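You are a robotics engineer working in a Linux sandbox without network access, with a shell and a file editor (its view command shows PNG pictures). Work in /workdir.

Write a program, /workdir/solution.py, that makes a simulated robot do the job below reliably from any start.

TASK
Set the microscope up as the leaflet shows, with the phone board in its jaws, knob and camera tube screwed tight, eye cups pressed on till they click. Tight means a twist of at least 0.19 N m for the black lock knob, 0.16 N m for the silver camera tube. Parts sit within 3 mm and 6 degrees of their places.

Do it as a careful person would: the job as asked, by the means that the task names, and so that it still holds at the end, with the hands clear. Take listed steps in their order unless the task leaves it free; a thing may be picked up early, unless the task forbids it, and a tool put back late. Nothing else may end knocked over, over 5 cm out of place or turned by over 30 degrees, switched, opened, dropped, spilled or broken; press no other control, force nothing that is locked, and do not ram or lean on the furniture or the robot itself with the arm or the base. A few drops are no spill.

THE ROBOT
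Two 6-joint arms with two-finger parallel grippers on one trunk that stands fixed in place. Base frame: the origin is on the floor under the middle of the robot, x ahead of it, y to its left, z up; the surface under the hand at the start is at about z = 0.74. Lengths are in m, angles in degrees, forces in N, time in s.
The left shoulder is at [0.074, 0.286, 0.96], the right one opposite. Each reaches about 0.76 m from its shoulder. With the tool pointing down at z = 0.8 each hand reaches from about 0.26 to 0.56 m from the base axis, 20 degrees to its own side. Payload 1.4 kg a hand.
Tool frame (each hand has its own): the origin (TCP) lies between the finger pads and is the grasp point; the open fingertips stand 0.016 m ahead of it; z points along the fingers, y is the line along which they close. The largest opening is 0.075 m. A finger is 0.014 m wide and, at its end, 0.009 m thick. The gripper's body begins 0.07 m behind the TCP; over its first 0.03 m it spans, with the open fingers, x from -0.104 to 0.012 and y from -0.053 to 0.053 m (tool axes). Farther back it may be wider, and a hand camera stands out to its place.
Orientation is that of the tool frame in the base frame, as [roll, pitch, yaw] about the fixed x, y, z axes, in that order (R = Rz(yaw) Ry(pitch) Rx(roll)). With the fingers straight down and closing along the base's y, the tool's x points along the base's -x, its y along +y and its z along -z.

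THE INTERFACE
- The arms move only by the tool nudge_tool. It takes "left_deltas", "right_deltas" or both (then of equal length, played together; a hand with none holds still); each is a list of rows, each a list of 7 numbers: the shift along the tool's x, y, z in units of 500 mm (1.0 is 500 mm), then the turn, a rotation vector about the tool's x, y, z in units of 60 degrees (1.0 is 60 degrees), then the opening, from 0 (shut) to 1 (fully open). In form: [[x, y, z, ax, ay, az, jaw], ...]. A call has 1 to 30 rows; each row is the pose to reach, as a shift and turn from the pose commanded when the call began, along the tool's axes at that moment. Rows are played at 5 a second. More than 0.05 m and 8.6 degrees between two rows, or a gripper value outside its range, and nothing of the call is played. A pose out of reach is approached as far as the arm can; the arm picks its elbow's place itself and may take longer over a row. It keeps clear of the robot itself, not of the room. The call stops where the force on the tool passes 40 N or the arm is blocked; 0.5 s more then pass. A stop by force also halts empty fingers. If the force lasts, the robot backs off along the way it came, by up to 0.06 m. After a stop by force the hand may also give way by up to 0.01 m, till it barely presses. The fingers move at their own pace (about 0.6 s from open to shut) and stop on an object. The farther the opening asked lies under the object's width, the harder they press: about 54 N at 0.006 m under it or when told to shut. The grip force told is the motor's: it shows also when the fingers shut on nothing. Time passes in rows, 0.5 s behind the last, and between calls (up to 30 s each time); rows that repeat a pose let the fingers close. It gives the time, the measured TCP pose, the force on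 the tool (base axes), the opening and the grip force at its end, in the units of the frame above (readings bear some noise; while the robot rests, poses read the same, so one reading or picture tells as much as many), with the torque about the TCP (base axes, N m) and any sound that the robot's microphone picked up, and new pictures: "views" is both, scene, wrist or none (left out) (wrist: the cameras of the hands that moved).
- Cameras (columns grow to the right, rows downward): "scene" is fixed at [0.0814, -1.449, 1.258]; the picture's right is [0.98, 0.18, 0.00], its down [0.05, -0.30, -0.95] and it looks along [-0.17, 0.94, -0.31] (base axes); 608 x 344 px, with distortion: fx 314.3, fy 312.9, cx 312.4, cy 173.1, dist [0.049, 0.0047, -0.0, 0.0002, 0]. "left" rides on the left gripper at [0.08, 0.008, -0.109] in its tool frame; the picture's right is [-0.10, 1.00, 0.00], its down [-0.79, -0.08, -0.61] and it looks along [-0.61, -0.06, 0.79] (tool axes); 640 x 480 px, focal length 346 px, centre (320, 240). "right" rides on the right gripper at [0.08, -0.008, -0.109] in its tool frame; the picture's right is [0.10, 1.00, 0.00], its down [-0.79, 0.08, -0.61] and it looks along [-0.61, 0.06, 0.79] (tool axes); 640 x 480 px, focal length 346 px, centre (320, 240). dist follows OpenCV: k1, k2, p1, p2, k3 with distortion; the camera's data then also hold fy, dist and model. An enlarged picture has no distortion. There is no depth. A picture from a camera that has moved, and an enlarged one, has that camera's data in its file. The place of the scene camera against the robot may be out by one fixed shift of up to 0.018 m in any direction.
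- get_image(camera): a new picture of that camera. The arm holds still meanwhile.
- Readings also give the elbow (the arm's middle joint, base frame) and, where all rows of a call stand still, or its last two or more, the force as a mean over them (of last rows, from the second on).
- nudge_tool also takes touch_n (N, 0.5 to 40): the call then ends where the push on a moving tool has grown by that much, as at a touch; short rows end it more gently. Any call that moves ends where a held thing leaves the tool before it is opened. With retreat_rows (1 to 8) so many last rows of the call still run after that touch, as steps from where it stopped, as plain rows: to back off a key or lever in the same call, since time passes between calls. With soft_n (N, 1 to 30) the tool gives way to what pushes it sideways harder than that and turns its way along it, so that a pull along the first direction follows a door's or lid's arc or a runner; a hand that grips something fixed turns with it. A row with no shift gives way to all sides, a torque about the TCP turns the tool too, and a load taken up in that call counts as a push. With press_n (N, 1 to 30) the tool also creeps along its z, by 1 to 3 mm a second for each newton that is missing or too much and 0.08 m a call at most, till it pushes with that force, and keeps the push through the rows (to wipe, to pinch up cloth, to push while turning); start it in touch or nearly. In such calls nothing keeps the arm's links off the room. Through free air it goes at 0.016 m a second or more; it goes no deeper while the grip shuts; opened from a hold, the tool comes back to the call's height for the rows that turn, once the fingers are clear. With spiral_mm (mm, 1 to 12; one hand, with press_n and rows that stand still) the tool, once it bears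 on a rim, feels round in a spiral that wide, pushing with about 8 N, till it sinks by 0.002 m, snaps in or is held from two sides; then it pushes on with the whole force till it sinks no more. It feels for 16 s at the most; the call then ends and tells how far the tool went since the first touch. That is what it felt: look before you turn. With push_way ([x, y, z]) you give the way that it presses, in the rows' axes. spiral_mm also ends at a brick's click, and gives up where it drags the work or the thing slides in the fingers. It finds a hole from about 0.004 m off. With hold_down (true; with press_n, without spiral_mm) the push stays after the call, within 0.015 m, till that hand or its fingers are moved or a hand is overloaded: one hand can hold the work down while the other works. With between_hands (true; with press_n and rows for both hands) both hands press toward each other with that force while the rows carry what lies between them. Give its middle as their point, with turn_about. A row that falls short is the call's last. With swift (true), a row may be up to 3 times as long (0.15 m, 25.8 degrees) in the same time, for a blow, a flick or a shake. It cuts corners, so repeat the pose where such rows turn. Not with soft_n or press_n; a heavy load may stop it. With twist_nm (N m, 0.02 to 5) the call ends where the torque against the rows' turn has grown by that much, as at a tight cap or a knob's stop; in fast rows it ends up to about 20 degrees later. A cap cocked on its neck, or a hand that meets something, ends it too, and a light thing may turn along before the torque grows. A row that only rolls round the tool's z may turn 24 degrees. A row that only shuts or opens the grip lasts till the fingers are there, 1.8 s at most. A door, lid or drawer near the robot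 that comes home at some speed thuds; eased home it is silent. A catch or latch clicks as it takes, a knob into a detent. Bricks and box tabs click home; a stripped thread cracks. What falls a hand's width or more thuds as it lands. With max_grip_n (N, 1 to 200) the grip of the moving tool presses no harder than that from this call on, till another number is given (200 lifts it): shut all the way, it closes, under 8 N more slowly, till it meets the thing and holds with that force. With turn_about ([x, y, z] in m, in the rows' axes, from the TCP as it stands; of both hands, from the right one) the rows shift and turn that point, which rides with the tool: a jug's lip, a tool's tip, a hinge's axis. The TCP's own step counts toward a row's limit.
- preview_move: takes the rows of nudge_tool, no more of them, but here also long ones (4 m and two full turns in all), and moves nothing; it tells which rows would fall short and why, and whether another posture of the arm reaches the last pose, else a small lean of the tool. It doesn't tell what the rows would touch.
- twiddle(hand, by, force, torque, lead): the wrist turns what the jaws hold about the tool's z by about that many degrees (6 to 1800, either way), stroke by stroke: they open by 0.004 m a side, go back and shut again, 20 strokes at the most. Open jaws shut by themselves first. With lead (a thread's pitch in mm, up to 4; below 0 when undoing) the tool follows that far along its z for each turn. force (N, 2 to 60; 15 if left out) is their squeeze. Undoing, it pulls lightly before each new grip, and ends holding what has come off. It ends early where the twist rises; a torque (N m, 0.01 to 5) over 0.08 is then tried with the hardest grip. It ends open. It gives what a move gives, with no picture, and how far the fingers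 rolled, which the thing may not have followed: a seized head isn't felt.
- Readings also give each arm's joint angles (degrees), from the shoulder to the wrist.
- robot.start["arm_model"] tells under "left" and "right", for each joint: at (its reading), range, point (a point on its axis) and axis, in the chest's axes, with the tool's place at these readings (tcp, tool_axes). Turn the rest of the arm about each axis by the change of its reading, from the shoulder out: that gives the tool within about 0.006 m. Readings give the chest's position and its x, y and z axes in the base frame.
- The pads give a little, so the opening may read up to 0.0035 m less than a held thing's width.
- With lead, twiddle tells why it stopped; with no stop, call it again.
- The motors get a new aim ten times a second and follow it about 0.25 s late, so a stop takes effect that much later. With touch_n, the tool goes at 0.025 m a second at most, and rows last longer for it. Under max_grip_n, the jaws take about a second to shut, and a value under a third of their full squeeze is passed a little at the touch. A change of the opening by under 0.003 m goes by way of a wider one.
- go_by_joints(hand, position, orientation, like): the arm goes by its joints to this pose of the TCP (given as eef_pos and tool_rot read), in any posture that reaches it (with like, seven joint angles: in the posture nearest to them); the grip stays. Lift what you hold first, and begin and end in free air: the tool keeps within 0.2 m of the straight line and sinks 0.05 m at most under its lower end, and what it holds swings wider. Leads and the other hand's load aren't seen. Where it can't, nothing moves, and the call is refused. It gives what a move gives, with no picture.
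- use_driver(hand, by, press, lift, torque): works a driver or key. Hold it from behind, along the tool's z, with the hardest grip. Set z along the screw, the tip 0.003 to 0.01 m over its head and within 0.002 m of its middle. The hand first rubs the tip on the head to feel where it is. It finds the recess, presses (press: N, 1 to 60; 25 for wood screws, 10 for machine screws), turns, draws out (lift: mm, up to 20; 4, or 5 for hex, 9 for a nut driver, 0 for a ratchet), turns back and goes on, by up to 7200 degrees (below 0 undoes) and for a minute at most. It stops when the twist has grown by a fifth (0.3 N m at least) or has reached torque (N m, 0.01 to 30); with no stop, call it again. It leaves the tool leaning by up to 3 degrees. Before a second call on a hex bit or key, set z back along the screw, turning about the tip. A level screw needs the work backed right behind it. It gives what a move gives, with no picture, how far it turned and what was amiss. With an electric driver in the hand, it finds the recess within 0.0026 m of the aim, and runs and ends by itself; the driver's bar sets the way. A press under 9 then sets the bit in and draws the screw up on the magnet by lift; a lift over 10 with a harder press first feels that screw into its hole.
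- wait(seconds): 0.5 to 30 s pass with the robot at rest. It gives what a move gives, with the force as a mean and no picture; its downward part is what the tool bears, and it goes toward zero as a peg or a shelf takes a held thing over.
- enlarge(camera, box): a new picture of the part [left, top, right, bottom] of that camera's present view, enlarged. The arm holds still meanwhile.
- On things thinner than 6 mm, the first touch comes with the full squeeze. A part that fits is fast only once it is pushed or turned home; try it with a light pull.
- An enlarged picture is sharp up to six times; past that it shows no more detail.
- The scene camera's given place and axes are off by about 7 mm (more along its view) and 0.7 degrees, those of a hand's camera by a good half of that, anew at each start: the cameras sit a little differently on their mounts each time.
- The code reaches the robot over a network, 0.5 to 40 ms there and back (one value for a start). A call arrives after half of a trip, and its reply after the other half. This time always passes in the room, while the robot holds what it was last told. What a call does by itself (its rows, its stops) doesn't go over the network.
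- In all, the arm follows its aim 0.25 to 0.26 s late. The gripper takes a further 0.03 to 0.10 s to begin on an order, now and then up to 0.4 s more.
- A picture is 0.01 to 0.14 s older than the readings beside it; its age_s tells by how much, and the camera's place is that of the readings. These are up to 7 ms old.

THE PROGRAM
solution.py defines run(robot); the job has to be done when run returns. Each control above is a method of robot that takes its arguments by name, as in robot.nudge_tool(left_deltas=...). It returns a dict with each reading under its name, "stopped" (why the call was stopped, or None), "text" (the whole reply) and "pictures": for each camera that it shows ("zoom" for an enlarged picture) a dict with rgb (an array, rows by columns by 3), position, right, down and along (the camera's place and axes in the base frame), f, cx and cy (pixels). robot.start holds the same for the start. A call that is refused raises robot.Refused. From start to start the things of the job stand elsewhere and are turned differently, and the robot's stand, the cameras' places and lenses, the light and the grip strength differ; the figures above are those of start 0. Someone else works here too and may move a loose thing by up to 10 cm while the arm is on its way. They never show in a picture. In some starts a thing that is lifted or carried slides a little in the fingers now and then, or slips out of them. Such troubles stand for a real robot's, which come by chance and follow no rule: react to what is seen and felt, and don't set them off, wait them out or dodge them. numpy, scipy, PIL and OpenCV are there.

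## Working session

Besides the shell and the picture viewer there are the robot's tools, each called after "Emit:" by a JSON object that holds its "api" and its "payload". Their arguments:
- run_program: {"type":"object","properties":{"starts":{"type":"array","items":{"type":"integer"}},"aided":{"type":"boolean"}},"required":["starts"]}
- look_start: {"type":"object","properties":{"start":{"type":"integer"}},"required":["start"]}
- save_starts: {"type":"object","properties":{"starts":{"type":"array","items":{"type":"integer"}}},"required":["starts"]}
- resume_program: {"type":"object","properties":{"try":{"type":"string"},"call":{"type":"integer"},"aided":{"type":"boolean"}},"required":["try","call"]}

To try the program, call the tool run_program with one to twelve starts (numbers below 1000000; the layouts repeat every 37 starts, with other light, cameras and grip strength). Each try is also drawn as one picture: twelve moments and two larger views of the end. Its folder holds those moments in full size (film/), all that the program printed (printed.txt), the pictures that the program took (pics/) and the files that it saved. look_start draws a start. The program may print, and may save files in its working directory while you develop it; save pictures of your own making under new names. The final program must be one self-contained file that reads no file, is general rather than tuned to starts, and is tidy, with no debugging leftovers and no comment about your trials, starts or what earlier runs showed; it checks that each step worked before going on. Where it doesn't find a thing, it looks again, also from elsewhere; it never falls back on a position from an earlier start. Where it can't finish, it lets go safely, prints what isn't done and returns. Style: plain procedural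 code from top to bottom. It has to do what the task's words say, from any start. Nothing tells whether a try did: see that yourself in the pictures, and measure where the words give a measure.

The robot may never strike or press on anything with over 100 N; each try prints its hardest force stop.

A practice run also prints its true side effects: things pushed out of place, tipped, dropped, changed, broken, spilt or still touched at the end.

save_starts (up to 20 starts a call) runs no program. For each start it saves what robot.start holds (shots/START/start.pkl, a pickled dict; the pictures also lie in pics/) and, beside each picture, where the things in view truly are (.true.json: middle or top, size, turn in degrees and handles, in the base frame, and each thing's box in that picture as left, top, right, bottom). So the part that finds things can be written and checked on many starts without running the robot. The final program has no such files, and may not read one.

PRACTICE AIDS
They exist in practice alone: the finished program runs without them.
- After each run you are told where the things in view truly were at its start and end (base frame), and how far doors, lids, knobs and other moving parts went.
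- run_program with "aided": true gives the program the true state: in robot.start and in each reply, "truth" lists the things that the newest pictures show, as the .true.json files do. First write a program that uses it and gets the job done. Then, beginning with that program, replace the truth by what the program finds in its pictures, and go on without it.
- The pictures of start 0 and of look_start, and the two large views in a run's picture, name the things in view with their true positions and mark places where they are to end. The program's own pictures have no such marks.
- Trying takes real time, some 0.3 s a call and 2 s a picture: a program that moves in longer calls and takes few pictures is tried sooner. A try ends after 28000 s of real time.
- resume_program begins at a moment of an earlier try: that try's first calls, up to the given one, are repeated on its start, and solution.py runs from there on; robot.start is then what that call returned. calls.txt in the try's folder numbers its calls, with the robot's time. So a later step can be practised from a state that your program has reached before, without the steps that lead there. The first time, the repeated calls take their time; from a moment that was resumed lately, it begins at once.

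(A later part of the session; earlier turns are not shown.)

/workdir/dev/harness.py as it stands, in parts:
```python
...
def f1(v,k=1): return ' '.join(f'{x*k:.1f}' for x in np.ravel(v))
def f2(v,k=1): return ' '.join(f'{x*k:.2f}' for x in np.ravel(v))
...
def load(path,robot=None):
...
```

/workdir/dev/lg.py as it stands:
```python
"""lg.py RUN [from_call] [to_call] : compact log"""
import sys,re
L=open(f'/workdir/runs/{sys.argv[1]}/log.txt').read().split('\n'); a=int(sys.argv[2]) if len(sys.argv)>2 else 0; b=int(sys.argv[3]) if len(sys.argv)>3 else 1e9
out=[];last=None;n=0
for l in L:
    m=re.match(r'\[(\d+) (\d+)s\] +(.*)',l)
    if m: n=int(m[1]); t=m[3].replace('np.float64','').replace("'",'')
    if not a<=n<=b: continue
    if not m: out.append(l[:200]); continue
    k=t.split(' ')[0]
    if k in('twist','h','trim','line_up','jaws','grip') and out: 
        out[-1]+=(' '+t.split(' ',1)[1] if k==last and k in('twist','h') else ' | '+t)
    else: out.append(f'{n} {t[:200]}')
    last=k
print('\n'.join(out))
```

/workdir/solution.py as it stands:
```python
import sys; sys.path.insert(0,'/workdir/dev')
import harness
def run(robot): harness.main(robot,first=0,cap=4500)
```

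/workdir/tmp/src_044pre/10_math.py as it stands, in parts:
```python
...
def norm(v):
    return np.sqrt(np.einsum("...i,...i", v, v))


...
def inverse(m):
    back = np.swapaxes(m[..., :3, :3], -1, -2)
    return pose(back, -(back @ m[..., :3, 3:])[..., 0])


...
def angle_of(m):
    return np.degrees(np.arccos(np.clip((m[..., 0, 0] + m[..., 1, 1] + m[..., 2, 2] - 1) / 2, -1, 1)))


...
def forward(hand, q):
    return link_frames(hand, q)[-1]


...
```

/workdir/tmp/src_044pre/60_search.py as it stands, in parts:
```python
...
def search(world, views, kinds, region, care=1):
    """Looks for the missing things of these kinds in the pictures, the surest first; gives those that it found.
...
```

```bash
cd /workdir && grep -a -c "held thing left" runs/04[234]_start*/log.txt | grep -v ":0" | tr '\n' ' '; grep -n "def knob_pieces" -A6 src/30_parts.py; for s in 38 41 42 43 44 46 47 48 53 54 56; do echo -n "$s: "; grep -a STROKE runs/044_start$s/log.txt | cut -d']' -f2 | tr '\n' ';'; echo; done; for s in 2 11 12 13 14 15 17 18; do echo -n "$s: "; grep -a STROKE runs/043_start$s/log.txt | cut -d']' -f2 | tr '\n' ';'; echo; done; cat > dev/st.py <<'E'
import sys; sys.path.insert(0,'/workdir/dev')
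from harness import *
for run in sys.argv[1:]:
    rec=pickle.load(open(f'runs/{run}/rec.pkl','rb')); out=[]
    for a,b in zip(rec,rec[1:]):
        if len(a[2])==4 and len(b[2])>12 and 0.03<a[7]<0.04 and abs(b[2][-1][5]-b[2][0][5])>60 and not a[4][0]: out.append(f'{b[0]}:{a[7]*1e3:.1f}>{b[7]*1e3:.1f}')
    print(run,' '.join(out[:26]))
E
python dev/st.py 044_start47 044_start43 044_start56 044_start38 044_start54 043_start18 043_start2
```

```text
runs/042_start7/log.txt:1 runs/043_start14/log.txt:1 runs/043_start17/log.txt:1 runs/043_start18/log.txt:1 runs/043_start2/log.txt:1 runs/044_start43/log.txt:17 runs/044_start47/log.txt:5 runs/044_start56/log.txt:42 69:def knob_pieces():
70-    return [drum(18.3, 0.5, 17.5, "black")]
71-
72-
73-def body_pieces():
74-    head = BODY_HEAD
75-    pieces = [drum(27, 0, 46, "black", bevel=1.5, sides=36),
38:  STROKE right 18 tilt 37; STROKE right 18 tilt 37; STROKE right 24 tilt 7;
41:  STROKE right 24 tilt 0; STROKE right 24 tilt 0; STROKE right 24 tilt 0; STROKE right 24 tilt 0; STROKE right 24 tilt 8;
42:  STROKE right 24 tilt 0; STROKE right 24 tilt 7;
43:  STROKE right 24 tilt 0; STROKE right 24 tilt 0; STROKE right 24 tilt 7;
44:  STROKE right 17 tilt 30; STROKE right 24 tilt 14;
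46:  STROKE right 24 tilt 0; STROKE right 24 tilt 7;
47:  STROKE right 24 tilt 0; STROKE right 24 tilt 7;
48:  STROKE right 24 tilt 0;
53:  STROKE right 24 tilt 0; STROKE right 24 tilt 16;
54:  STROKE right 20 tilt 15; STROKE right 24 tilt 7;
56:  STROKE right 24 tilt 0; STROKE right 24 tilt 0; STROKE right 24 tilt 0;
2:  STROKE right 24 tilt 0; STROKE right 24 tilt 7;
11:  STROKE right 24 tilt 0;
12:  STROKE left 16 tilt 38; STROKE right 13 tilt 39;
13:  STROKE right 24 tilt 0; STROKE right 24 tilt 7;
14:  STROKE right 24 tilt 0; STROKE right 24 tilt 0; STROKE right 24 tilt 0; STROKE right 24 tilt 0; STROKE right 24 tilt 7;
15:  STROKE right 24 tilt 0; STROKE right 24 tilt 7;
17:  STROKE right 20 tilt 15; STROKE right 20 tilt 15; STROKE right 24 tilt 7;
18:  STROKE right 24 tilt 0; STROKE right 24 tilt 7;
044_start47 427:36.7>36.7 433:36.3>36.3 439:36.3>36.3 445:36.3>36.3 451:36.8>36.8 457:35.9>35.9 463:36.0>36.0 469:36.8>36.8 475:36.7>36.7 481:36.4>36.4 487:35.8>35.8 493:36.7>36.7 498:35.9>0.2 515:37.0>0.0 533:36.3>0.1 550:36.4>0.0 568:36.5>0.1 587:36.8>29.8 649:32.7>32.7 655:32.5>32.1 661:33.0>33.0 667:31.8>31.8 673:32.8>32.8 679:32.1>31.9
044_start43 345:36.8>36.8 351:36.2>36.2 357:36.1>36.1 363:36.7>36.7 369:36.5>36.5 375:36.2>36.2 381:36.3>36.3 387:37.0>37.0 393:36.3>36.3 399:36.1>36.1 405:36.3>36.3 411:36.8>36.8 416:35.9>0.4 433:36.2>0.0 450:36.2>0.1 467:36.2>0.0 484:36.0>0.0 501:36.0>0.1 518:36.2>0.0 535:36.0>0.0 552:36.3>0.0 569:36.2>0.2 586:35.8>0.2 603:36.1>0.0 620:36.0>0.1 637:36.1>0.1
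044_start56 368:36.7>36.7 374:36.1>36.1 380:36.0>36.0 386:36.6>36.6 392:36.7>36.7 398:36.3>36.3 404:36.2>36.2 410:36.5>36.5 416:36.2>36.2 422:35.9>35.9 428:36.1>36.1 434:36.9>36.9 440:36.3>7.7 458:36.4>0.1 475:36.4>0.0 492:36.0>0.0 509:36.4>0.0 526:35.9>0.0 543:36.1>0.0 561:36.4>0.0 579:36.2>0.1 596:36.2>0.1 614:36.3>0.0 632:36.1>0.0 649:36.0>0.0 666:36.0>0.0
044_start38 432:36.0>36.3 454:36.6>36.6 458:39.5>36.2 462:39.5>36.5 466:37.0>37.0 479:36.3>36.3 492:36.3>36.3 496:36.3>35.8 508:36.7>36.7 512:39.4>36.1 530:39.5>36.4 543:39.5>36.2 557:39.5>36.1 579:39.5>36.2 583:39.3>36.6 611:39.5>36.3 679:39.4>36.6 692:39.5>31.9 773:32.8>32.8 779:32.7>32.7 785:33.1>33.1 791:32.5>32.5 797:32.5>32.5 803:33.1>33.1 808:32.2>32.2
044_start54 421:36.3>36.3 425:36.1>36.1 429:36.2>36.2 433:36.3>36.3 437:36.7>36.7 441:36.6>36.6 445:36.8>36.8 449:36.9>36.9 453:36.4>36.4 457:36.3>36.3 461:35.9>35.9 465:36.5>36.5 469:36.2>36.2 473:36.5>36.5 477:36.0>36.0 481:36.0>36.0 532:32.8>32.8 538:32.4>32.4 544:33.1>33.1 550:32.2>32.2 556:32.5>32.4 562:32.7>32.7 567:32.1>31.6
043_start18 399:36.4>36.4 405:36.2>36.2 411:36.2>36.2 417:36.3>36.3 423:36.9>36.9 429:36.6>36.6 435:36.1>36.1 441:36.2>36.2 447:36.1>36.1 453:36.5>36.5 459:36.6>36.6 465:36.2>36.2 470:36.3>0.2 498:35.9>36.2 575:32.9>32.8 581:32.2>32.2 587:32.9>32.9 593:33.2>32.7 599:32.4>32.4
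043_start2 432:36.6>36.6 438:36.9>36.9 444:35.9>35.9 450:36.4>36.4 456:36.0>36.0 462:36.6>36.6 468:36.8>36.8 474:36.2>36.2 480:36.0>36.0 486:36.0>36.0 492:36.2>36.2 498:36.7>36.7 564:32.9>32.8 570:33.2>33.2 576:32.3>32.3 582:32.6>32.5 588:33.2>33.2 594:32.6>32.1
```

```bash
cd /workdir && python dev/lg.py 044_start41 318 410 | cut -c1-170; for s in 42 44 46 47 53 54 43; do echo -n "$s: "; python dev/lg.py 044_start$s | grep -a -E "twist.* 0\.[3-9]" | sed -E 's/follow.*\| twist//' | cut -c1-100 | tr '\n' ';'; echo; done
```

```text
318 follow 45.0 off(world) -0.9 0.0 -0.4 ang 0.2 F -1.1 1.8 -2.2
319 look arm 0.67/1.1 [0.2 -0.5 1.3 | 0.8 0.0 -0.0] err 2.0 4.3 1.4
319 STATE s7 after arm
319 MOVE knob (right, (1.15), 363.0 -386.2 rest 0, tilt, 1, -23.3 33.8 114.9 33.9 90.0 53.5)
322 look knob 0.73/0.4 [-0.1 0.5 0.0 | -0.0 -0.1 0.3] err 7.1 4.4 -0.3
323 follow 37.0 off(world) 0.5 -0.1 0.2 ang 0.5 F 0.1 0.2 1.9 | jaws 36.0 52.4
325 follow 36.0 off(world) 0.7 2.3 0.4 ang 0.9 F -0.3 -1.0 -1.8 | grip (0.72, slid, 2.9)
326 look knob 0.73/1.0 [-0.4 0.6 -0.3 | -0.2 -0.2 0.0] err 7.9 4.2 -1.1
326 MOVE knob (right, (0.15), goal, tilt, 0, 49.8 2.5 112.3 67.1 87.8 -87.8) | grip (0.54, slid, 0.5) | grip (0.50, slid, 3.8)
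329 look base 0.81/0.6 err 2.2 4.6 0.1 ; column 0.53/1.1 | line_up miss 0.59
332 follow 6.0 off(world) 0.7 0.6 6.5 ang 0.2 F 1.1 2.6 9.9 | h 0.5 0.5 0.5
334 SHORT ar as the arm can: row 1 (row 1: the arm cant take that pose from this posture; short by 0.0 m and 3.0 degrees) | jaws 48.2 0.1
335 follow 45.0 off(world) 0.7 -1.0 -1.2 ang 0.4 F -0.2 0.2 -2.1
336 look knob 0.64/0.9 [0.5 -0.0 0.0 | 1.3 -0.2 0.1] err 1.9 2.3 -0.2
336 STROKE right 24 tilt 0
339 look knob 0.38/0.6 [0.2 -0.3 -0.4 | 0.0 -0.2 0.2] err 1.9 2.3 -0.1
339 PRINT Trying again: the knob is not where it was.
339 FIND AGAIN knob
341 look knob 0.61/0.3 [-0.0 0.3 0.4 | -0.0 -0.2 0.8] err 1.6 2.2 0.3
341 STROKE right 24 tilt 0
343 look knob 0.37/0.9 [0.5 -0.5 -0.9 | -0.1 -0.6 -0.3] err 1.6 2.2 0.3
344 follow 37.0 off(world) 0.9 1.0 1.0 ang 0.1 F 0.7 -0.9 1.9
345 follow 0.0 off(world) -1.7 -0.1 0.8 ang 0.5 F -0.3 -1.1 -0.2 | twist 0.07 0.14 0.12
365 STOPPED stopped in row 5 (right hand): the torque grew by the amount asked; the commanded pose is 
365 follow 0.0 off(world) 0.3 2.5 0.4 ang 157.9 F -0.5 0.6 0.8 | twist -0.09 -0.02 0.12 0.12 0.10 0.08 0.11 0.10
374 follow 0.0 off(world) -1.8 -1.1 -1.3 ang 1.4 F 3.4 3.7 1.3
375 follow 45.0 off(world) -1.0 -1.8 -1.9 ang 2.8 F -0.8 -0.2 -3.0
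378 look knob 0.41/0.8 [0.4 -0.4 1.7 | -0.6 0.2 0.0] err 1.8 1.7 -2.1
378 PRINT Trying again: the knob is not where it was.
378 FIND AGAIN knob
380 look knob 0.64/0.7 [0.2 -0.1 1.9 | -1.3 -0.7 0.9] err 1.6 1.8 -0.3
380 STROKE right 24 tilt 0
382 look knob 0.40/0.6 [0.4 -0.3 -0.6 | 0.1 0.1 -0.0] err 1.6 1.8 -0.2
383 follow 37.0 off(world) 1.0 1.2 0.2 ang 0.2 F 0.9 0.3 1.7
384 follow 0.0 off(world) -2.0 -0.3 0.6 ang 0.5 F -1.6 -2.2 -1.4 | twist 0.07
392 STOPPED stopped in row 6 (right hand): the torque grew by the amount asked; the commanded pose is 
392 follow 0.0 off(world) 0.2 2.9 0.8 ang 154.5 F 0.0 0.5 1.3 | twist -0.10 -0.03 0.07 0.08
396 FAR 0.1 1.2 -1.6 0.2 -0.0 6.0 None | twist 0.06 0.08
398 FAR -0.0 1.7 -2.1 0.5 -0.0 6.1 None | twist 0.13 0.10
401 follow 0.0 off(world) -3.3 -1.4 -1.2 ang 2.9 F 2.4 2.2 1.3
402 follow 45.0 off(world) -1.1 -2.5 -1.4 ang 4.7 F -0.9 -0.1 -2.7
405 look knob 0.43/0.6 [0.2 -0.3 1.4 | 0.5 0.0 0.1] err 1.7 2.7 -2.1
405 PRINT Trying again: the knob is not where it was.
405 FIND AGAIN knob
407 look knob 0.67/0.5 [0.5 -0.1 1.2 | 0.6 -1.2 -0.4] err 1.9 3.0 -0.9
407 STROKE right 24 tilt 0
409 look knob 0.41/0.5 [-0.2 -0.1 -0.1 | -0.1 0.2 0.1] err 1.9 3.0 -0.9
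410 follow 37.0 off(world) -0.7 -0.1 0.1 ang 0.2 F 0.6 -0.6 1.2
42: 541  -0.08 -0.04 0.08 0.21 0.44;546 FAR -0.5 -1.0 1.1 -0.4 0.0 6.4 None | twist 0.64;647  -0.08 0.03 0.22 0.39 0.61;
44: 558 FAR 1.0 1.3 -1.5 4.8 1.0 8.1 None | twist 0.99 0.99;646  0.10 0.21 0.44;
46: 427  -0.44 -0.28 -0.07 0.06 0.10 0.33;433 FAR -0.5 -1.6 2.4 -1.2 0.0 6.4 None | twist 0.44;434 FAR -0.5 -1.9 2.9 -1.4 0.0 7.3 None | twist 0.57;563  0.05 0.08 0.32 0.51;
47: 584  0.32 0.32 0.35 0.44 0.70;674 SHORT ar as the arm can: row 1 (row 1: the arm cant take that pose from this posture; short by 0;
53: 576 FAR -1.8 -1.7 0.6 -2.3 2.3 7.3 None | twist 0.90 0.90;670  0.01 0.12 0.27 0.51;
54: 481  -0.19 -0.08 0.08 0.35 0.55;567  0.02 0.09 0.32 0.54;
43: 706 FAR -1.4 -1.1 0.7 -1.6 0.7 7.1 None | twist 0.90 0.90;749  0.11 0.06 0.08 0.09 0.07 0.73 0.73;
```

```bash
cd /workdir && python - <<'E'
import sys; sys.path.insert(0,'/workdir/dev')
from harness import *
for run,ns in(('044_start53',(464,487,493)),('044_start42',(458,)),('044_start47',(674,))):
  for n,h,aims,read,load,F,T,wd in pickle.load(open(f'runs/{run}/rec.pkl','rb')):
    if any(k-2<=n<=k+1 for k in ns): print(n,len(aims),f1(aims[-1]),'|',f1(read),'|',f1(F),'|',f2(T),f1(wd,1e3),'ang',f1(angle_of(inverse(forward(h,aims[-1]))@forward(h,read))))
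  print()
E
ls runs/044_start53 | grep -v -E "^v[0-9]|^s[0-9]|search"; sed -n '460,466p' runs/044_start53/calls.txt
```

```text
462 4 41.7 14.4 101.9 65.7 89.7 -87.1 | 41.7 13.5 99.8 68.0 89.6 -86.7 | 2.1 1.5 6.4 | -0.05 0.36 -0.05 36.2 ang 0.7
463 16 31.0 21.5 88.7 69.7 90.4 16.0 | 31.4 22.5 88.0 70.6 89.7 13.3 | 3.8 2.5 2.0 | 0.00 0.08 0.11 36.2 ang 3.4
464 4 31.0 21.5 88.7 69.7 90.4 16.0 | 31.3 22.5 88.0 70.8 89.6 14.3 | -1.0 -0.5 -0.6 | 0.00 -0.01 -0.05 48.3 ang 2.6
465 9 31.2 23.2 77.3 81.8 89.6 14.2 | 31.1 22.7 77.4 81.5 89.6 13.6 | -5.0 -2.4 -2.5 | 0.03 -0.06 -0.07 48.3 ang 0.8
486 24 27.4 17.7 95.7 66.6 90.4 49.7 | 27.7 19.2 94.8 67.1 90.0 46.7 | 4.5 1.6 0.2 | 0.19 0.08 0.08 36.3 ang 3.4
487 4 27.4 17.7 95.7 66.6 90.4 49.7 | 27.8 19.2 94.8 67.2 89.9 48.0 | -0.7 -0.2 0.1 | 0.02 0.01 -0.04 52.4 ang 2.4
492 24 27.4 17.7 95.7 66.6 90.4 49.7 | 27.6 19.1 94.3 67.6 89.6 46.0 | 3.5 1.6 0.5 | 0.13 0.09 0.07 36.1 ang 4.1
493 4 27.4 17.7 95.7 66.6 90.4 49.7 | 27.6 19.2 94.2 67.9 89.6 46.9 | -0.5 0.0 -0.5 | -0.01 0.03 -0.02 52.1 ang 3.3

457 24 10.0 26.7 83.4 70.2 89.9 50.2 | 10.4 28.3 82.3 70.8 89.6 47.4 | 3.3 0.6 0.9 | 0.05 -0.05 0.08 36.2 ang 3.5
458 4 10.0 26.7 83.4 70.2 89.9 50.2 | 10.4 28.3 82.3 71.0 89.6 48.5 | -0.3 0.5 0.4 | 0.00 -0.03 -0.06 52.4 ang 2.6

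673 24 32.9 10.9 98.0 64.2 97.6 58.4 | 33.4 11.9 97.7 62.7 97.0 55.3 | 1.8 2.9 0.5 | 0.02 -0.22 0.09 32.8 ang 3.6
674 4 32.9 10.9 98.0 64.2 97.6 58.4 | 33.4 11.9 97.7 62.9 97.1 56.2 | 0.6 0.3 0.5 | -0.03 -0.01 -0.05 49.8 ang 2.8

calls.txt
film
film.png
log.txt
pics
printed.txt
rec.pkl
solution.py
truth.pkl
460 1391.9 s nudge_tool
461 1393.6 s nudge_tool
462 1395.0 s nudge_tool
463 1398.8 s nudge_tool
464 1400.2 s nudge_tool
465 1402.6 s nudge_tool
466 1403.5 s nudge_tool
```

```bash
cd /workdir && python - <<'E'
import sys; sys.path.insert(0,'/workdir/dev')
from harness import *
for run,a,b in(('044_start54',417,484),('044_start53',466,506)):
  out=[]
  for n,h,aims,read,load,F,T,wd in pickle.load(open(f'runs/{run}/rec.pkl','rb')):
    if a<=n<=b: out.append(f"{n}:{len(aims)}r w{wd*1e3:.0f} d{aims[-1][5]-read[5]:.1f} T{T[2]:.2f}")
  print(' | '.join(out)); print()
E
```

```text
417:2r w53 d-0.7 T-0.03 | 418:15r w53 d0.9 T0.07 | 419:13r w53 d-0.1 T-0.01 | 420:4r w36 d-0.2 T0.01 | 421:20r w36 d3.4 T0.10 | 422:4r w52 d0.8 T0.08 | 423:21r w52 d-0.1 T-0.08 | 424:4r w36 d-0.2 T0.02 | 425:20r w36 d3.3 T0.09 | 426:4r w52 d0.8 T0.06 | 427:21r w52 d-0.1 T-0.03 | 428:4r w36 d-0.1 T0.04 | 429:20r w36 d3.2 T0.07 | 430:4r w52 d0.6 T0.04 | 431:21r w52 d-0.1 T-0.04 | 432:4r w36 d-0.0 T0.03 | 433:20r w36 d3.1 T0.11 | 434:4r w52 d0.8 T0.09 | 435:21r w52 d-0.1 T-0.05 | 436:4r w37 d-0.1 T0.06 | 437:20r w37 d3.0 T0.11 | 438:4r w53 d0.5 T0.05 | 439:21r w53 d-0.2 T0.01 | 440:4r w37 d-0.2 T-0.03 | 441:20r w37 d1.8 T0.06 | 442:4r w52 d0.6 T0.10 | 443:21r w52 d-0.0 T-0.04 | 444:4r w37 d-0.1 T-0.02 | 445:20r w37 d3.2 T0.11 | 446:4r w53 d0.7 T0.08 | 447:21r w53 d0.0 T-0.05 | 448:4r w37 d-0.0 T0.04 | 449:20r w37 d3.3 T0.11 | 450:4r w53 d0.5 T0.09 | 451:21r w53 d0.0 T0.00 | 452:4r w36 d-0.1 T0.06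 | 453:20r w36 d3.2 T0.13 | 454:4r w53 d0.6 T0.04 | 455:21r w53 d-0.1 T-0.02 | 456:4r w36 d-0.1 T0.04 | 457:20r w36 d3.4 T0.13 | 458:4r w52 d0.5 T0.07 | 459:21r w52 d0.1 T0.02 | 460:4r w36 d0.2 T0.03 | 461:20r w36 d3.2 T0.08 | 462:4r w52 d0.6 T0.05 | 463:21r w52 d-0.1 T0.02 | 464:4r w36 d-0.1 T0.02 | 465:20r w36 d3.2 T0.07 | 466:4r w53 d0.5 T0.04 | 467:21r w53 d-0.0 T-0.01 | 468:4r w36 d0.0 T0.00 | 469:20r w36 d3.0 T0.08 | 470:4r w52 d0.7 T0.07 | 471:21r w52 d-0.0 T-0.01 | 472:4r w36 d0.1 T0.03 | 473:20r w36 d3.1 T0.11 | 474:4r w52 d0.8 T0.05 | 475:21r w52 d-0.1 T-0.01 | 476:4r w36 d-0.1 T-0.02 | 477:20r w36 d2.9 T0.12 | 478:4r w52 d0.6 T0.04 | 479:21r w52 d0.0 T0.02 | 480:4r w36 d-0.0 T0.02 | 481:20r w36 d100.4 T-0.19 | 482:2r w36 d1.5 T-0.08 | 483:2r w36 d2.8 T0.08 | 484:2r w36 d4.0 T0.35

466:2r w48 d0.6 T-0.04 | 468:22r w52 d-1.3 T0.00 | 469:2r w52 d-0.5 T-0.05 | 470:14r w52 d0.6 T0.00 | 471:3r w52 d0.4 T-0.01 | 472:4r w36 d0.4 T0.01 | 474:24r w36 d2.8 T0.06 | 475:4r w52 d2.0 T-0.02 | 477:25r w52 d-0.1 T-0.03 | 478:4r w37 d-0.1 T-0.05 | 480:24r w37 d2.5 T0.08 | 481:4r w53 d1.5 T-0.06 | 483:25r w53 d-0.1 T0.00 | 484:4r w36 d-0.1 T0.02 | 486:24r w36 d3.0 T0.08 | 487:4r w52 d1.7 T-0.04 | 489:25r w52 d1.1 T0.02 | 490:4r w36 d1.0 T-0.01 | 492:24r w36 d3.7 T0.07 | 493:4r w52 d2.7 T-0.02 | 495:23r w52 d-1.5 T-0.02 | 496:9r w52 d1.5 T0.03 | 498:1r w52 d0.8 T0.04 | 499:2r w52 d0.7 T0.07 | 500:14r w52 d0.5 T0.06 | 501:3r w52 d0.2 T0.03 | 502:4r w36 d0.2 T0.02 | 504:24r w36 d3.1 T0.05 | 505:4r w52 d2.1 T-0.05
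```

```bash
cd /workdir && cat > tmp/t5.py <<'E'
import sys,glob,re; sys.path.insert(0,'/workdir/dev')
from harness import *
for d in sorted(glob.glob('runs/04[34]_start*')):
    try: rec=pickle.load(open(d+'/rec.pkl','rb'))
    except Exception: continue
    L=open(d+'/log.txt',errors='ignore').readlines()
    st={int(l[1:].split()[0]):('LEFT' if 'left the tool' in l else 'FIRE')+re.search(r'row (\d+)',l)[1] for l in L if 'STOPPED' in l}
    out=[]
    for a,b in zip(rec,rec[1:]):
        if len(a[2])==4 and len(b[2])>10 and 0.03<a[7]<0.04 and abs(b[2][-1][5]-b[2][0][5])>40 and not a[4][0]:
            if b[0] in st or b[6][2]>.4:
                A,B=forward(b[1],a[2][-1]),forward(b[1],b[2][0])
                r=Rotation.from_matrix(B[:3,:3]@A[:3,:3].T).as_rotvec(degrees=True)
                out.append(f"{st.get(b[0],'HIGH')}[{norm(r):.2f} c{-r[2]/(norm(r)+1e-9):.1f}]")
    print(d[5:],' '.join(out[:9]))
E
python tmp/t5.py
```

```text
043_start11 
043_start12 FIRE5[3.34 c0.1] FIRE5[3.34 c0.1] FIRE4[3.13 c0.1] FIRE4[3.22 c0.1] FIRE4[3.07 c0.1] FIRE5[2.95 c0.1] FIRE4[2.88 c0.1] FIRE5[2.75 c0.1] FIRE5[2.85 c0.1]
043_start13 FIRE5[2.58 c0.2] FIRE9[2.59 c0.2] FIRE21[1.90 c0.4]
043_start14 LEFT21[2.38 c0.1] FIRE17[1.43 c0.1] FIRE11[0.95 c0.3] FIRE4[1.44 c0.2]
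043_start15 FIRE4[2.69 c0.1]
043_start17 FIRE4[3.19 c0.2] FIRE4[3.10 c0.2] FIRE4[2.96 c0.3] FIRE3[2.87 c0.3] FIRE4[2.76 c0.3] FIRE5[2.73 c0.2] FIRE4[2.61 c0.3] FIRE5[2.58 c0.2] FIRE4[2.57 c0.2]
043_start18 LEFT21[3.02 c0.1] FIRE5[2.68 c0.2] FIRE4[2.47 c0.2]
043_start2 FIRE4[3.00 c0.1] FIRE4[1.57 c0.1]
044_start38 FIRE16[0.15 c-0.0] HIGH[0.20 c-1.0] FIRE11[0.03 c0.0]
044_start41 FIRE5[0.12 c-0.0] FIRE6[0.12 c0.1] FIRE6[0.12 c-0.0] FIRE11[0.12 c0.0] FIRE3[0.12 c0.0] FIRE7[0.02 c-0.0]
044_start42 FIRE3[0.11 c0.1] FIRE9[0.02 c-0.0]
044_start43 LEFT20[0.13 c-0.0] LEFT20[0.77 c-0.0] LEFT21[0.78 c0.0] LEFT13[0.77 c-0.0] LEFT13[0.78 c-0.0] LEFT19[0.11 c-0.4] LEFT12[0.13 c-0.1] LEFT14[0.10 c-0.4] LEFT12[0.13 c-0.3]
044_start44 HIGH[0.10 c0.0] FIRE7[0.02 c-0.0]
044_start46 FIRE3[0.10 c-0.0] FIRE10[0.02 c0.0]
044_start47 LEFT22[0.11 c-0.0] LEFT22[0.69 c0.0] LEFT22[0.68 c-0.0] LEFT22[0.67 c0.0] LEFT22[0.66 c-0.0]
044_start48 HIGH[0.11 c0.0]
044_start53 HIGH[0.63 c0.0] FIRE8[0.02 c-0.0]
044_start54 FIRE8[0.03 c0.0] FIRE8[0.02 c0.0]
044_start56 FIRE3[0.11 c0.0] LEFT12[0.74 c0.3] LEFT14[0.71 c0.2] LEFT16[0.71 c0.2] LEFT13[0.68 c0.2] LEFT22[0.69 c0.2] LEFT21[0.67 c0.2] LEFT3[0.67 c0.2] LEFT15[0.68 c0.3]
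```

```bash
cd /workdir; wc -l src/*.py; cat src/80_move.py
```

```text
   164 src/10_math.py
   120 src/20_mesh.py
   118 src/30_parts.py
   105 src/35_kinds.py
   218 src/40_fit.py
   252 src/50_world.py
   419 src/60_search.py
   507 src/70_plan.py
   243 src/80_move.py
   630 src/85_work.py
    95 src/90_run.py
  2871 total


# ----------------------------------------------------------------------------------------------
# Moving: rows are worked out in joint space, with the joints' friction and sag made up for
# ----------------------------------------------------------------------------------------------

SOFTNESS = np.array([0.75, 0.75, 0.75, 5.2, 5.4, 5.7])  # degrees that each joint yields to a N m
SAG = np.array([0, 0.14, 0.14, 0, 0, 0])  # degrees that the empty arm hangs below its aim


class Trouble(Exception):
    """A step did not go as it should."""


def hear(world, reply):
    world["clicked"] |= any(sound in str(reply.get("heard")) for sound in ("snap", "click"))
    world["clock"] = reply["clock"]
    for hand in HANDS:
        note_joints(world, hand, joints_for(hand, tool_read(reply, hand)))
        world[hand].update(width=reply[hand + "_width"], torque=np.array(reply[hand + "_wrist_torque"]))
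    return reply


def sag_of(world, hand, q):
    """By how many degrees the arm's weight and the load in the hand pull the joints down."""
    return SAG + SOFTNESS * (weight_torques(hand, q, world[hand]["load"]) - weight_torques(hand, q)) + world[hand]["droop"]


def lag_of(world, hand, q):
    """By how many degrees the joints trail their aims; their friction grows with the weight that they bear."""
    torques = np.abs(weight_torques(hand, q, world[hand]["load"]))
    return world[hand]["lag"] + np.array([0, 0.09, 0.1, 0, 0, 0]) * torques


def play(world, hand, aims, **options):
    """Sends the arm through these joint aims, one to a row; gives the last reply."""
    arm = world[hand]
    aims = np.vstack([arm["aim"], np.clip(np.vstack([*aims]), JOINT_LOW - [40, 0, 20, 0, 12, 0], JOINT_HIGH + [40, 0, 0, 0, 12, 0])])
    steps = inverse(forward(hand, aims[:-1])) @ forward(hand, aims[1:])
    pieces = np.int32(np.maximum(norm(steps[:, :3, 3]) / 0.046, angle_of(steps) / 8.2)) + 1
    aims = np.vstack([np.linspace(a, b, n + 1)[1:] for a, b, n in zip(aims, aims[1:], pieces)])
    while len(aims):
        steps = inverse(forward(hand, arm["aim"])) @ forward(hand, aims[:30])
        count = max(1, int(np.cumprod(angle_of(steps) < 150).sum()))
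        rows = np.c_[steps[:, :3, 3] / 0.5, Rotation.from_matrix(steps[:, :3, :3]).as_rotvec(degrees=True) / 60,
                     np.full(len(steps), arm["jaw"])]
        reply = hear(world, world["robot"].nudge_tool(**{hand + "_deltas": rows[:count].tolist()}, **options))
        if reply["stopped"] or "out of reach" in reply["text"]:
            for each in HANDS:
                world[each].update(aim=world[each]["read"] - sag_of(world, each, world[each]["read"]), adrift=True)
            if thing := held_by(world, hand):
                still_held(world, thing)
            break
        arm["aim"], aims = aims[count - 1], aims[count:]
    return reply


def jump(world, hand, q):
    """An absolute move to a posture near by. It sets the arm's aim anew, which is not known after a stop."""
    arm = world[hand]
    aim = q - sag_of(world, hand, q)
    tool = forward(hand, aim)
    try:
        hear(world, world["robot"].go_by_joints(
            hand=hand, position=tool[:3, 3].tolist(), like=np.insert(aim, 2, 0).tolist(),
            orientation=Rotation.from_matrix(tool[:3, :3]).as_euler("xyz", degrees=True).tolist()))
        arm.update(aim=aim, adrift=False)
    except world["robot"].Refused:
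        pass


def set_jaws(world, hand, width, **options):
    world[hand]["jaw"] = float(np.clip(width / OPENING, 0, 1))
    return play(world, hand, [world[hand]["aim"]] * 4, **options)


def travel(world, hand, goal):
    """Goes through free air to a posture, once the other arm is out of the way."""
    arm, other = world[hand], HANDS[hand == "left"]
    if goal is not PARK and np.abs(world[other]["read"] - PARK).max() > 5:
        travel(world, other, PARK)
        world[other]["adrift"] = True
    for attempt in range(3):
        rows = find_route(world, hand, goal)
        if rows is None:
            break
        if arm["adrift"] and len(rows):
            skipped = min(3 * attempt, len(rows) - 1)
            jump(world, hand, rows[skipped] if skipped else arm["read"])
            rows = rows[skipped:]
        rows = np.vstack([arm["read"], rows])
        if len(rows) > 3:
            rows = np.vstack([rows[0], 0.65 * rows[0] + 0.35 * rows[1], rows[1:-1], 0.35 * rows[-2] + 0.65 * rows[-1], rows[-1]])
        ahead = np.diff(rows, axis=0)
        aims = rows[1:] + lag_of(world, hand, goal) * np.clip(ahead / 0.1, -1, 1) * 0.7 - [sag_of(world, hand, q) for q in rows[1:]]
        if len(aims):
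            play(world, hand, aims)
        if not arm["adrift"]:
            learn_droop(arm, goal, 1)
            if np.abs(arm["read"] - goal).max() < 3:
                return
        arm["adrift"] = True
    arm["failures"].append(goal)
    raise Trouble("the arm found no free way")


def run_up(lag, aim, way):
    """Rows that back the joints off and bring them to their aim at a steady pace, which friction upsets least."""
    pace = np.array([0.2, 0.5, 0.5, 0.5, 0.5, 0.5])
    return [aim - way * back for back in [2 * lag + 3.2 * pace] * 2 + [2 * pace, pace, 0]]


def learn_lag(arm, goal, way):
    """After a move through free air: joints that fell short of their goal trail more than was thought."""
    if arm["load"][0] < 0.15:
        arm["lag"] = np.clip(arm["lag"] + 0.1 * np.clip(way * (goal - arm["read"]), -0.5, 0.5), LAG - 0.2, LAG + 0.3)
    learn_droop(arm, goal, np.abs(way))


def learn_droop(arm, goal, moved):
    """With a heavy load, what these joints missed their goal by is mostly its doing."""
    mass = arm["load"][0]
    arm["droop"] = np.clip(arm["droop"] + min(mass, 0.5) * moved * (arm["read"] - goal), -4 * mass, 4 * mass)


def leaning_readings(world, hand, tools):
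    """The joint readings for tool poses; where the wrist cannot bend far enough, the tool leans about its tip."""
    for _ in range(12):
        q = reading_for(world, hand, tools)
        excess = np.maximum(q[:, 3] - JOINT_HIGH[3] + 1, 0)
        if excess.max() < 0.3:
            break
        axis = link_frames(hand, q[-1])[3][:3, 1]
        tools = pose(turn(axis, -0.3 * np.minimum(excess, 10))[:, :3, :3] @ tools[:, :3, :3], tools[:, :3, 3])
    return q


def follow(world, hand, tools, from_afar=False, torques=0, **options):
    """Takes the tool truly through these poses, a row to each after the first; the joints may bear torques meanwhile."""
    arm, q = world[hand], leaning_readings(world, hand, tools)
    ways = np.sign(np.diff(q, axis=0)) * (np.ptp(q, axis=0) > 0.12)
    sag, lag = sag_of(world, hand, q[-1]) - SOFTNESS * torques, lag_of(world, hand, q[-1])
    lead = [q[0] + ways[0] * lag - sag]
    if from_afar:
        ways = np.where(ways == 0, 1, ways)
        lead = run_up(lag, q[0] + ways[0] * lag - sag, ways[0])
    lead = list(rows_between(hand, arm["aim"], lead[0], 0.02, 5)) + lead[1:]
    reply = play(world, hand, lead + list(q[1:] + ways * lag - sag), **options)
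    if from_afar and not arm["load"][0] and not arm["adrift"]:
        learn_lag(arm, q[-1], ways[-1])
    return reply


def glide(world, hand, start, end, pace=0.006, from_afar=False, **options):
    """A straight move of the tool at so many metres a row, which slows down at its end."""
    twist = to_twist(inverse(start) @ end)
    step = 1 / max(norm(twist[:3]) / pace, np.degrees(norm(twist[3:])) / 3, 1)
    slow = min(step, 0.55 / (np.ptp(reading_for(world, hand, np.array([start, end])), axis=0).max() + 1e-6))
    parts = np.r_[np.linspace(0, 1 - 2 * slow, int(1 / step) + 2), 1 - slow, 1] if slow < 0.25 else np.linspace(0, 1, int(1 / slow) + 2)
    return follow(world, hand, np.array([start @ from_twist(twist * part) for part in parts]), from_afar, **options)


def trim(world, hand, tool, jolts):
    """Moves the joints that are off for this pose, with jolts of so many degrees; gives larger jolts for those that stick."""
    arm, before = world[hand], world[hand]["read"]
    off = reading_for(world, hand, tool) - before
    way = np.sign(off) * (np.abs(off) > 0.2)
    aim = before + way * (np.abs(off) + lag_of(world, hand, before)) - sag_of(world, hand, before)
    play(world, hand, [aim - 0.6 * off] + [aim + way * jolts] * 2 * bool(np.any(jolts)) + [aim])
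    return (jolts + 0.35) * (way != 0) * (np.abs(arm["read"] - before) < 0.3 * np.abs(off))


def torques_for(hand, q, point, force):
    """The joints' torques with which the hand puts a force (N) on a point."""
    return np.r_[force, np.cross(point, force)] @ joint_motions(hand, q)[0]


def press(world, hand, touching, point, force):
    """From this posture, in which the tool or its load touches something, presses on a point with a force (N)."""
    torques = torques_for(hand, touching, point, force)
    aim = touching + SOFTNESS * torques + np.clip(torques / 0.3, -1, 1) * lag_of(world, hand, touching)
    play(world, hand, np.linspace(world[hand]["aim"], aim - sag_of(world, hand, touching), 4)[1:])


def withdraw(world, hand, way, pace=0.008):
    """A straight move from where the tool stands by this shift in the base frame."""
    tool = tool_of(world, hand)
    return glide(world, hand, tool, pose(None, way) @ tool, pace)


def line_up(world, hand, tool, corners, way, play_left):
    """Sets the other joints so that the shoulder alone will bring these points of the tool to their places.

    Gives the shoulder's reading for that and by how much the points will then miss across the way."""
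    arm = world[hand]
    goal = reading_for(world, hand, tool)
    points = apply(tool, corners)
    motions = np.radians(joint_motions(hand, goal)[0])
    slopes = motions[:3] + np.cross(motions[3:].T, points[:, None]).transpose(0, 2, 1)
    centre = slopes.mean(0)
    sides = np.where(np.linalg.solve(motions, np.r_[-way, 0, 0, 0]) < 0, -1.0, 1.0)
    for attempt in range(6):
        off = arm["read"] - goal
        off[1] = 0
        off[1] = -(way @ centre @ off) / (way @ centre[:, 1])
        misses = slopes @ off
        miss = norm(misses - np.outer(misses @ way, way)).max()
        allowed = play_left * (1 + attempt / 6)
        if (miss < allowed and np.abs(off[3:]).max() < 0.8) or attempt == 5:
            return goal[1] + off[1], miss
        swing = norm(np.moveaxis(slopes - centre, 2, 0)).max(1) * np.abs(off)
        redo = np.r_[[False] * 3, ((swing > 0.5 * allowed) | (np.abs(off) > 0.6))[3:]]
        wrist = off[3:] * ~redo[3:]
        wanted = goal + np.r_[-np.linalg.solve(centre[:, :3], centre[:, 3:] @ wrist), wrist]
        redo[[0, 2]] = np.abs(arm["read"] - wanted)[[0, 2]] * norm(centre.T)[[0, 2]] > 0.35 * allowed
        redo[0] |= not redo.any()
        lag = lag_of(world, hand, goal)
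        aim = np.where(redo, wanted + sides * lag, arm["read"]) - sag_of(world, hand, goal)
        play(world, hand, run_up(lag, aim, sides * redo))
        learn_lag(arm, wanted, sides * redo)


def take_view(world, hand):
    arm = world[hand]
    reply = play(world, hand, [arm["aim"]] * 2, views="wrist")
    return dict(make_view(reply["pictures"][hand], camera_of(world, hand)), hand=hand, width=arm["width"], q=arm["read"])


def view_from(world, hand, postures):
    """A list with a picture from the first of these postures that the arm gets to; it is empty if there is none."""
    if len(postures):
        postures = postures[room_at(world, hand, postures, world[hand]["width"], carried=carried_points(world, hand)) > 0.03]
    for q in postures[:2]:
        try:
            travel(world, hand, q)
            return [take_view(world, hand)]
        except Trouble:
            continue
    return []


def view_of(world, hand, target, *wish):
    return view_from(world, hand, viewpoints(world, hand, target, *wish))
```

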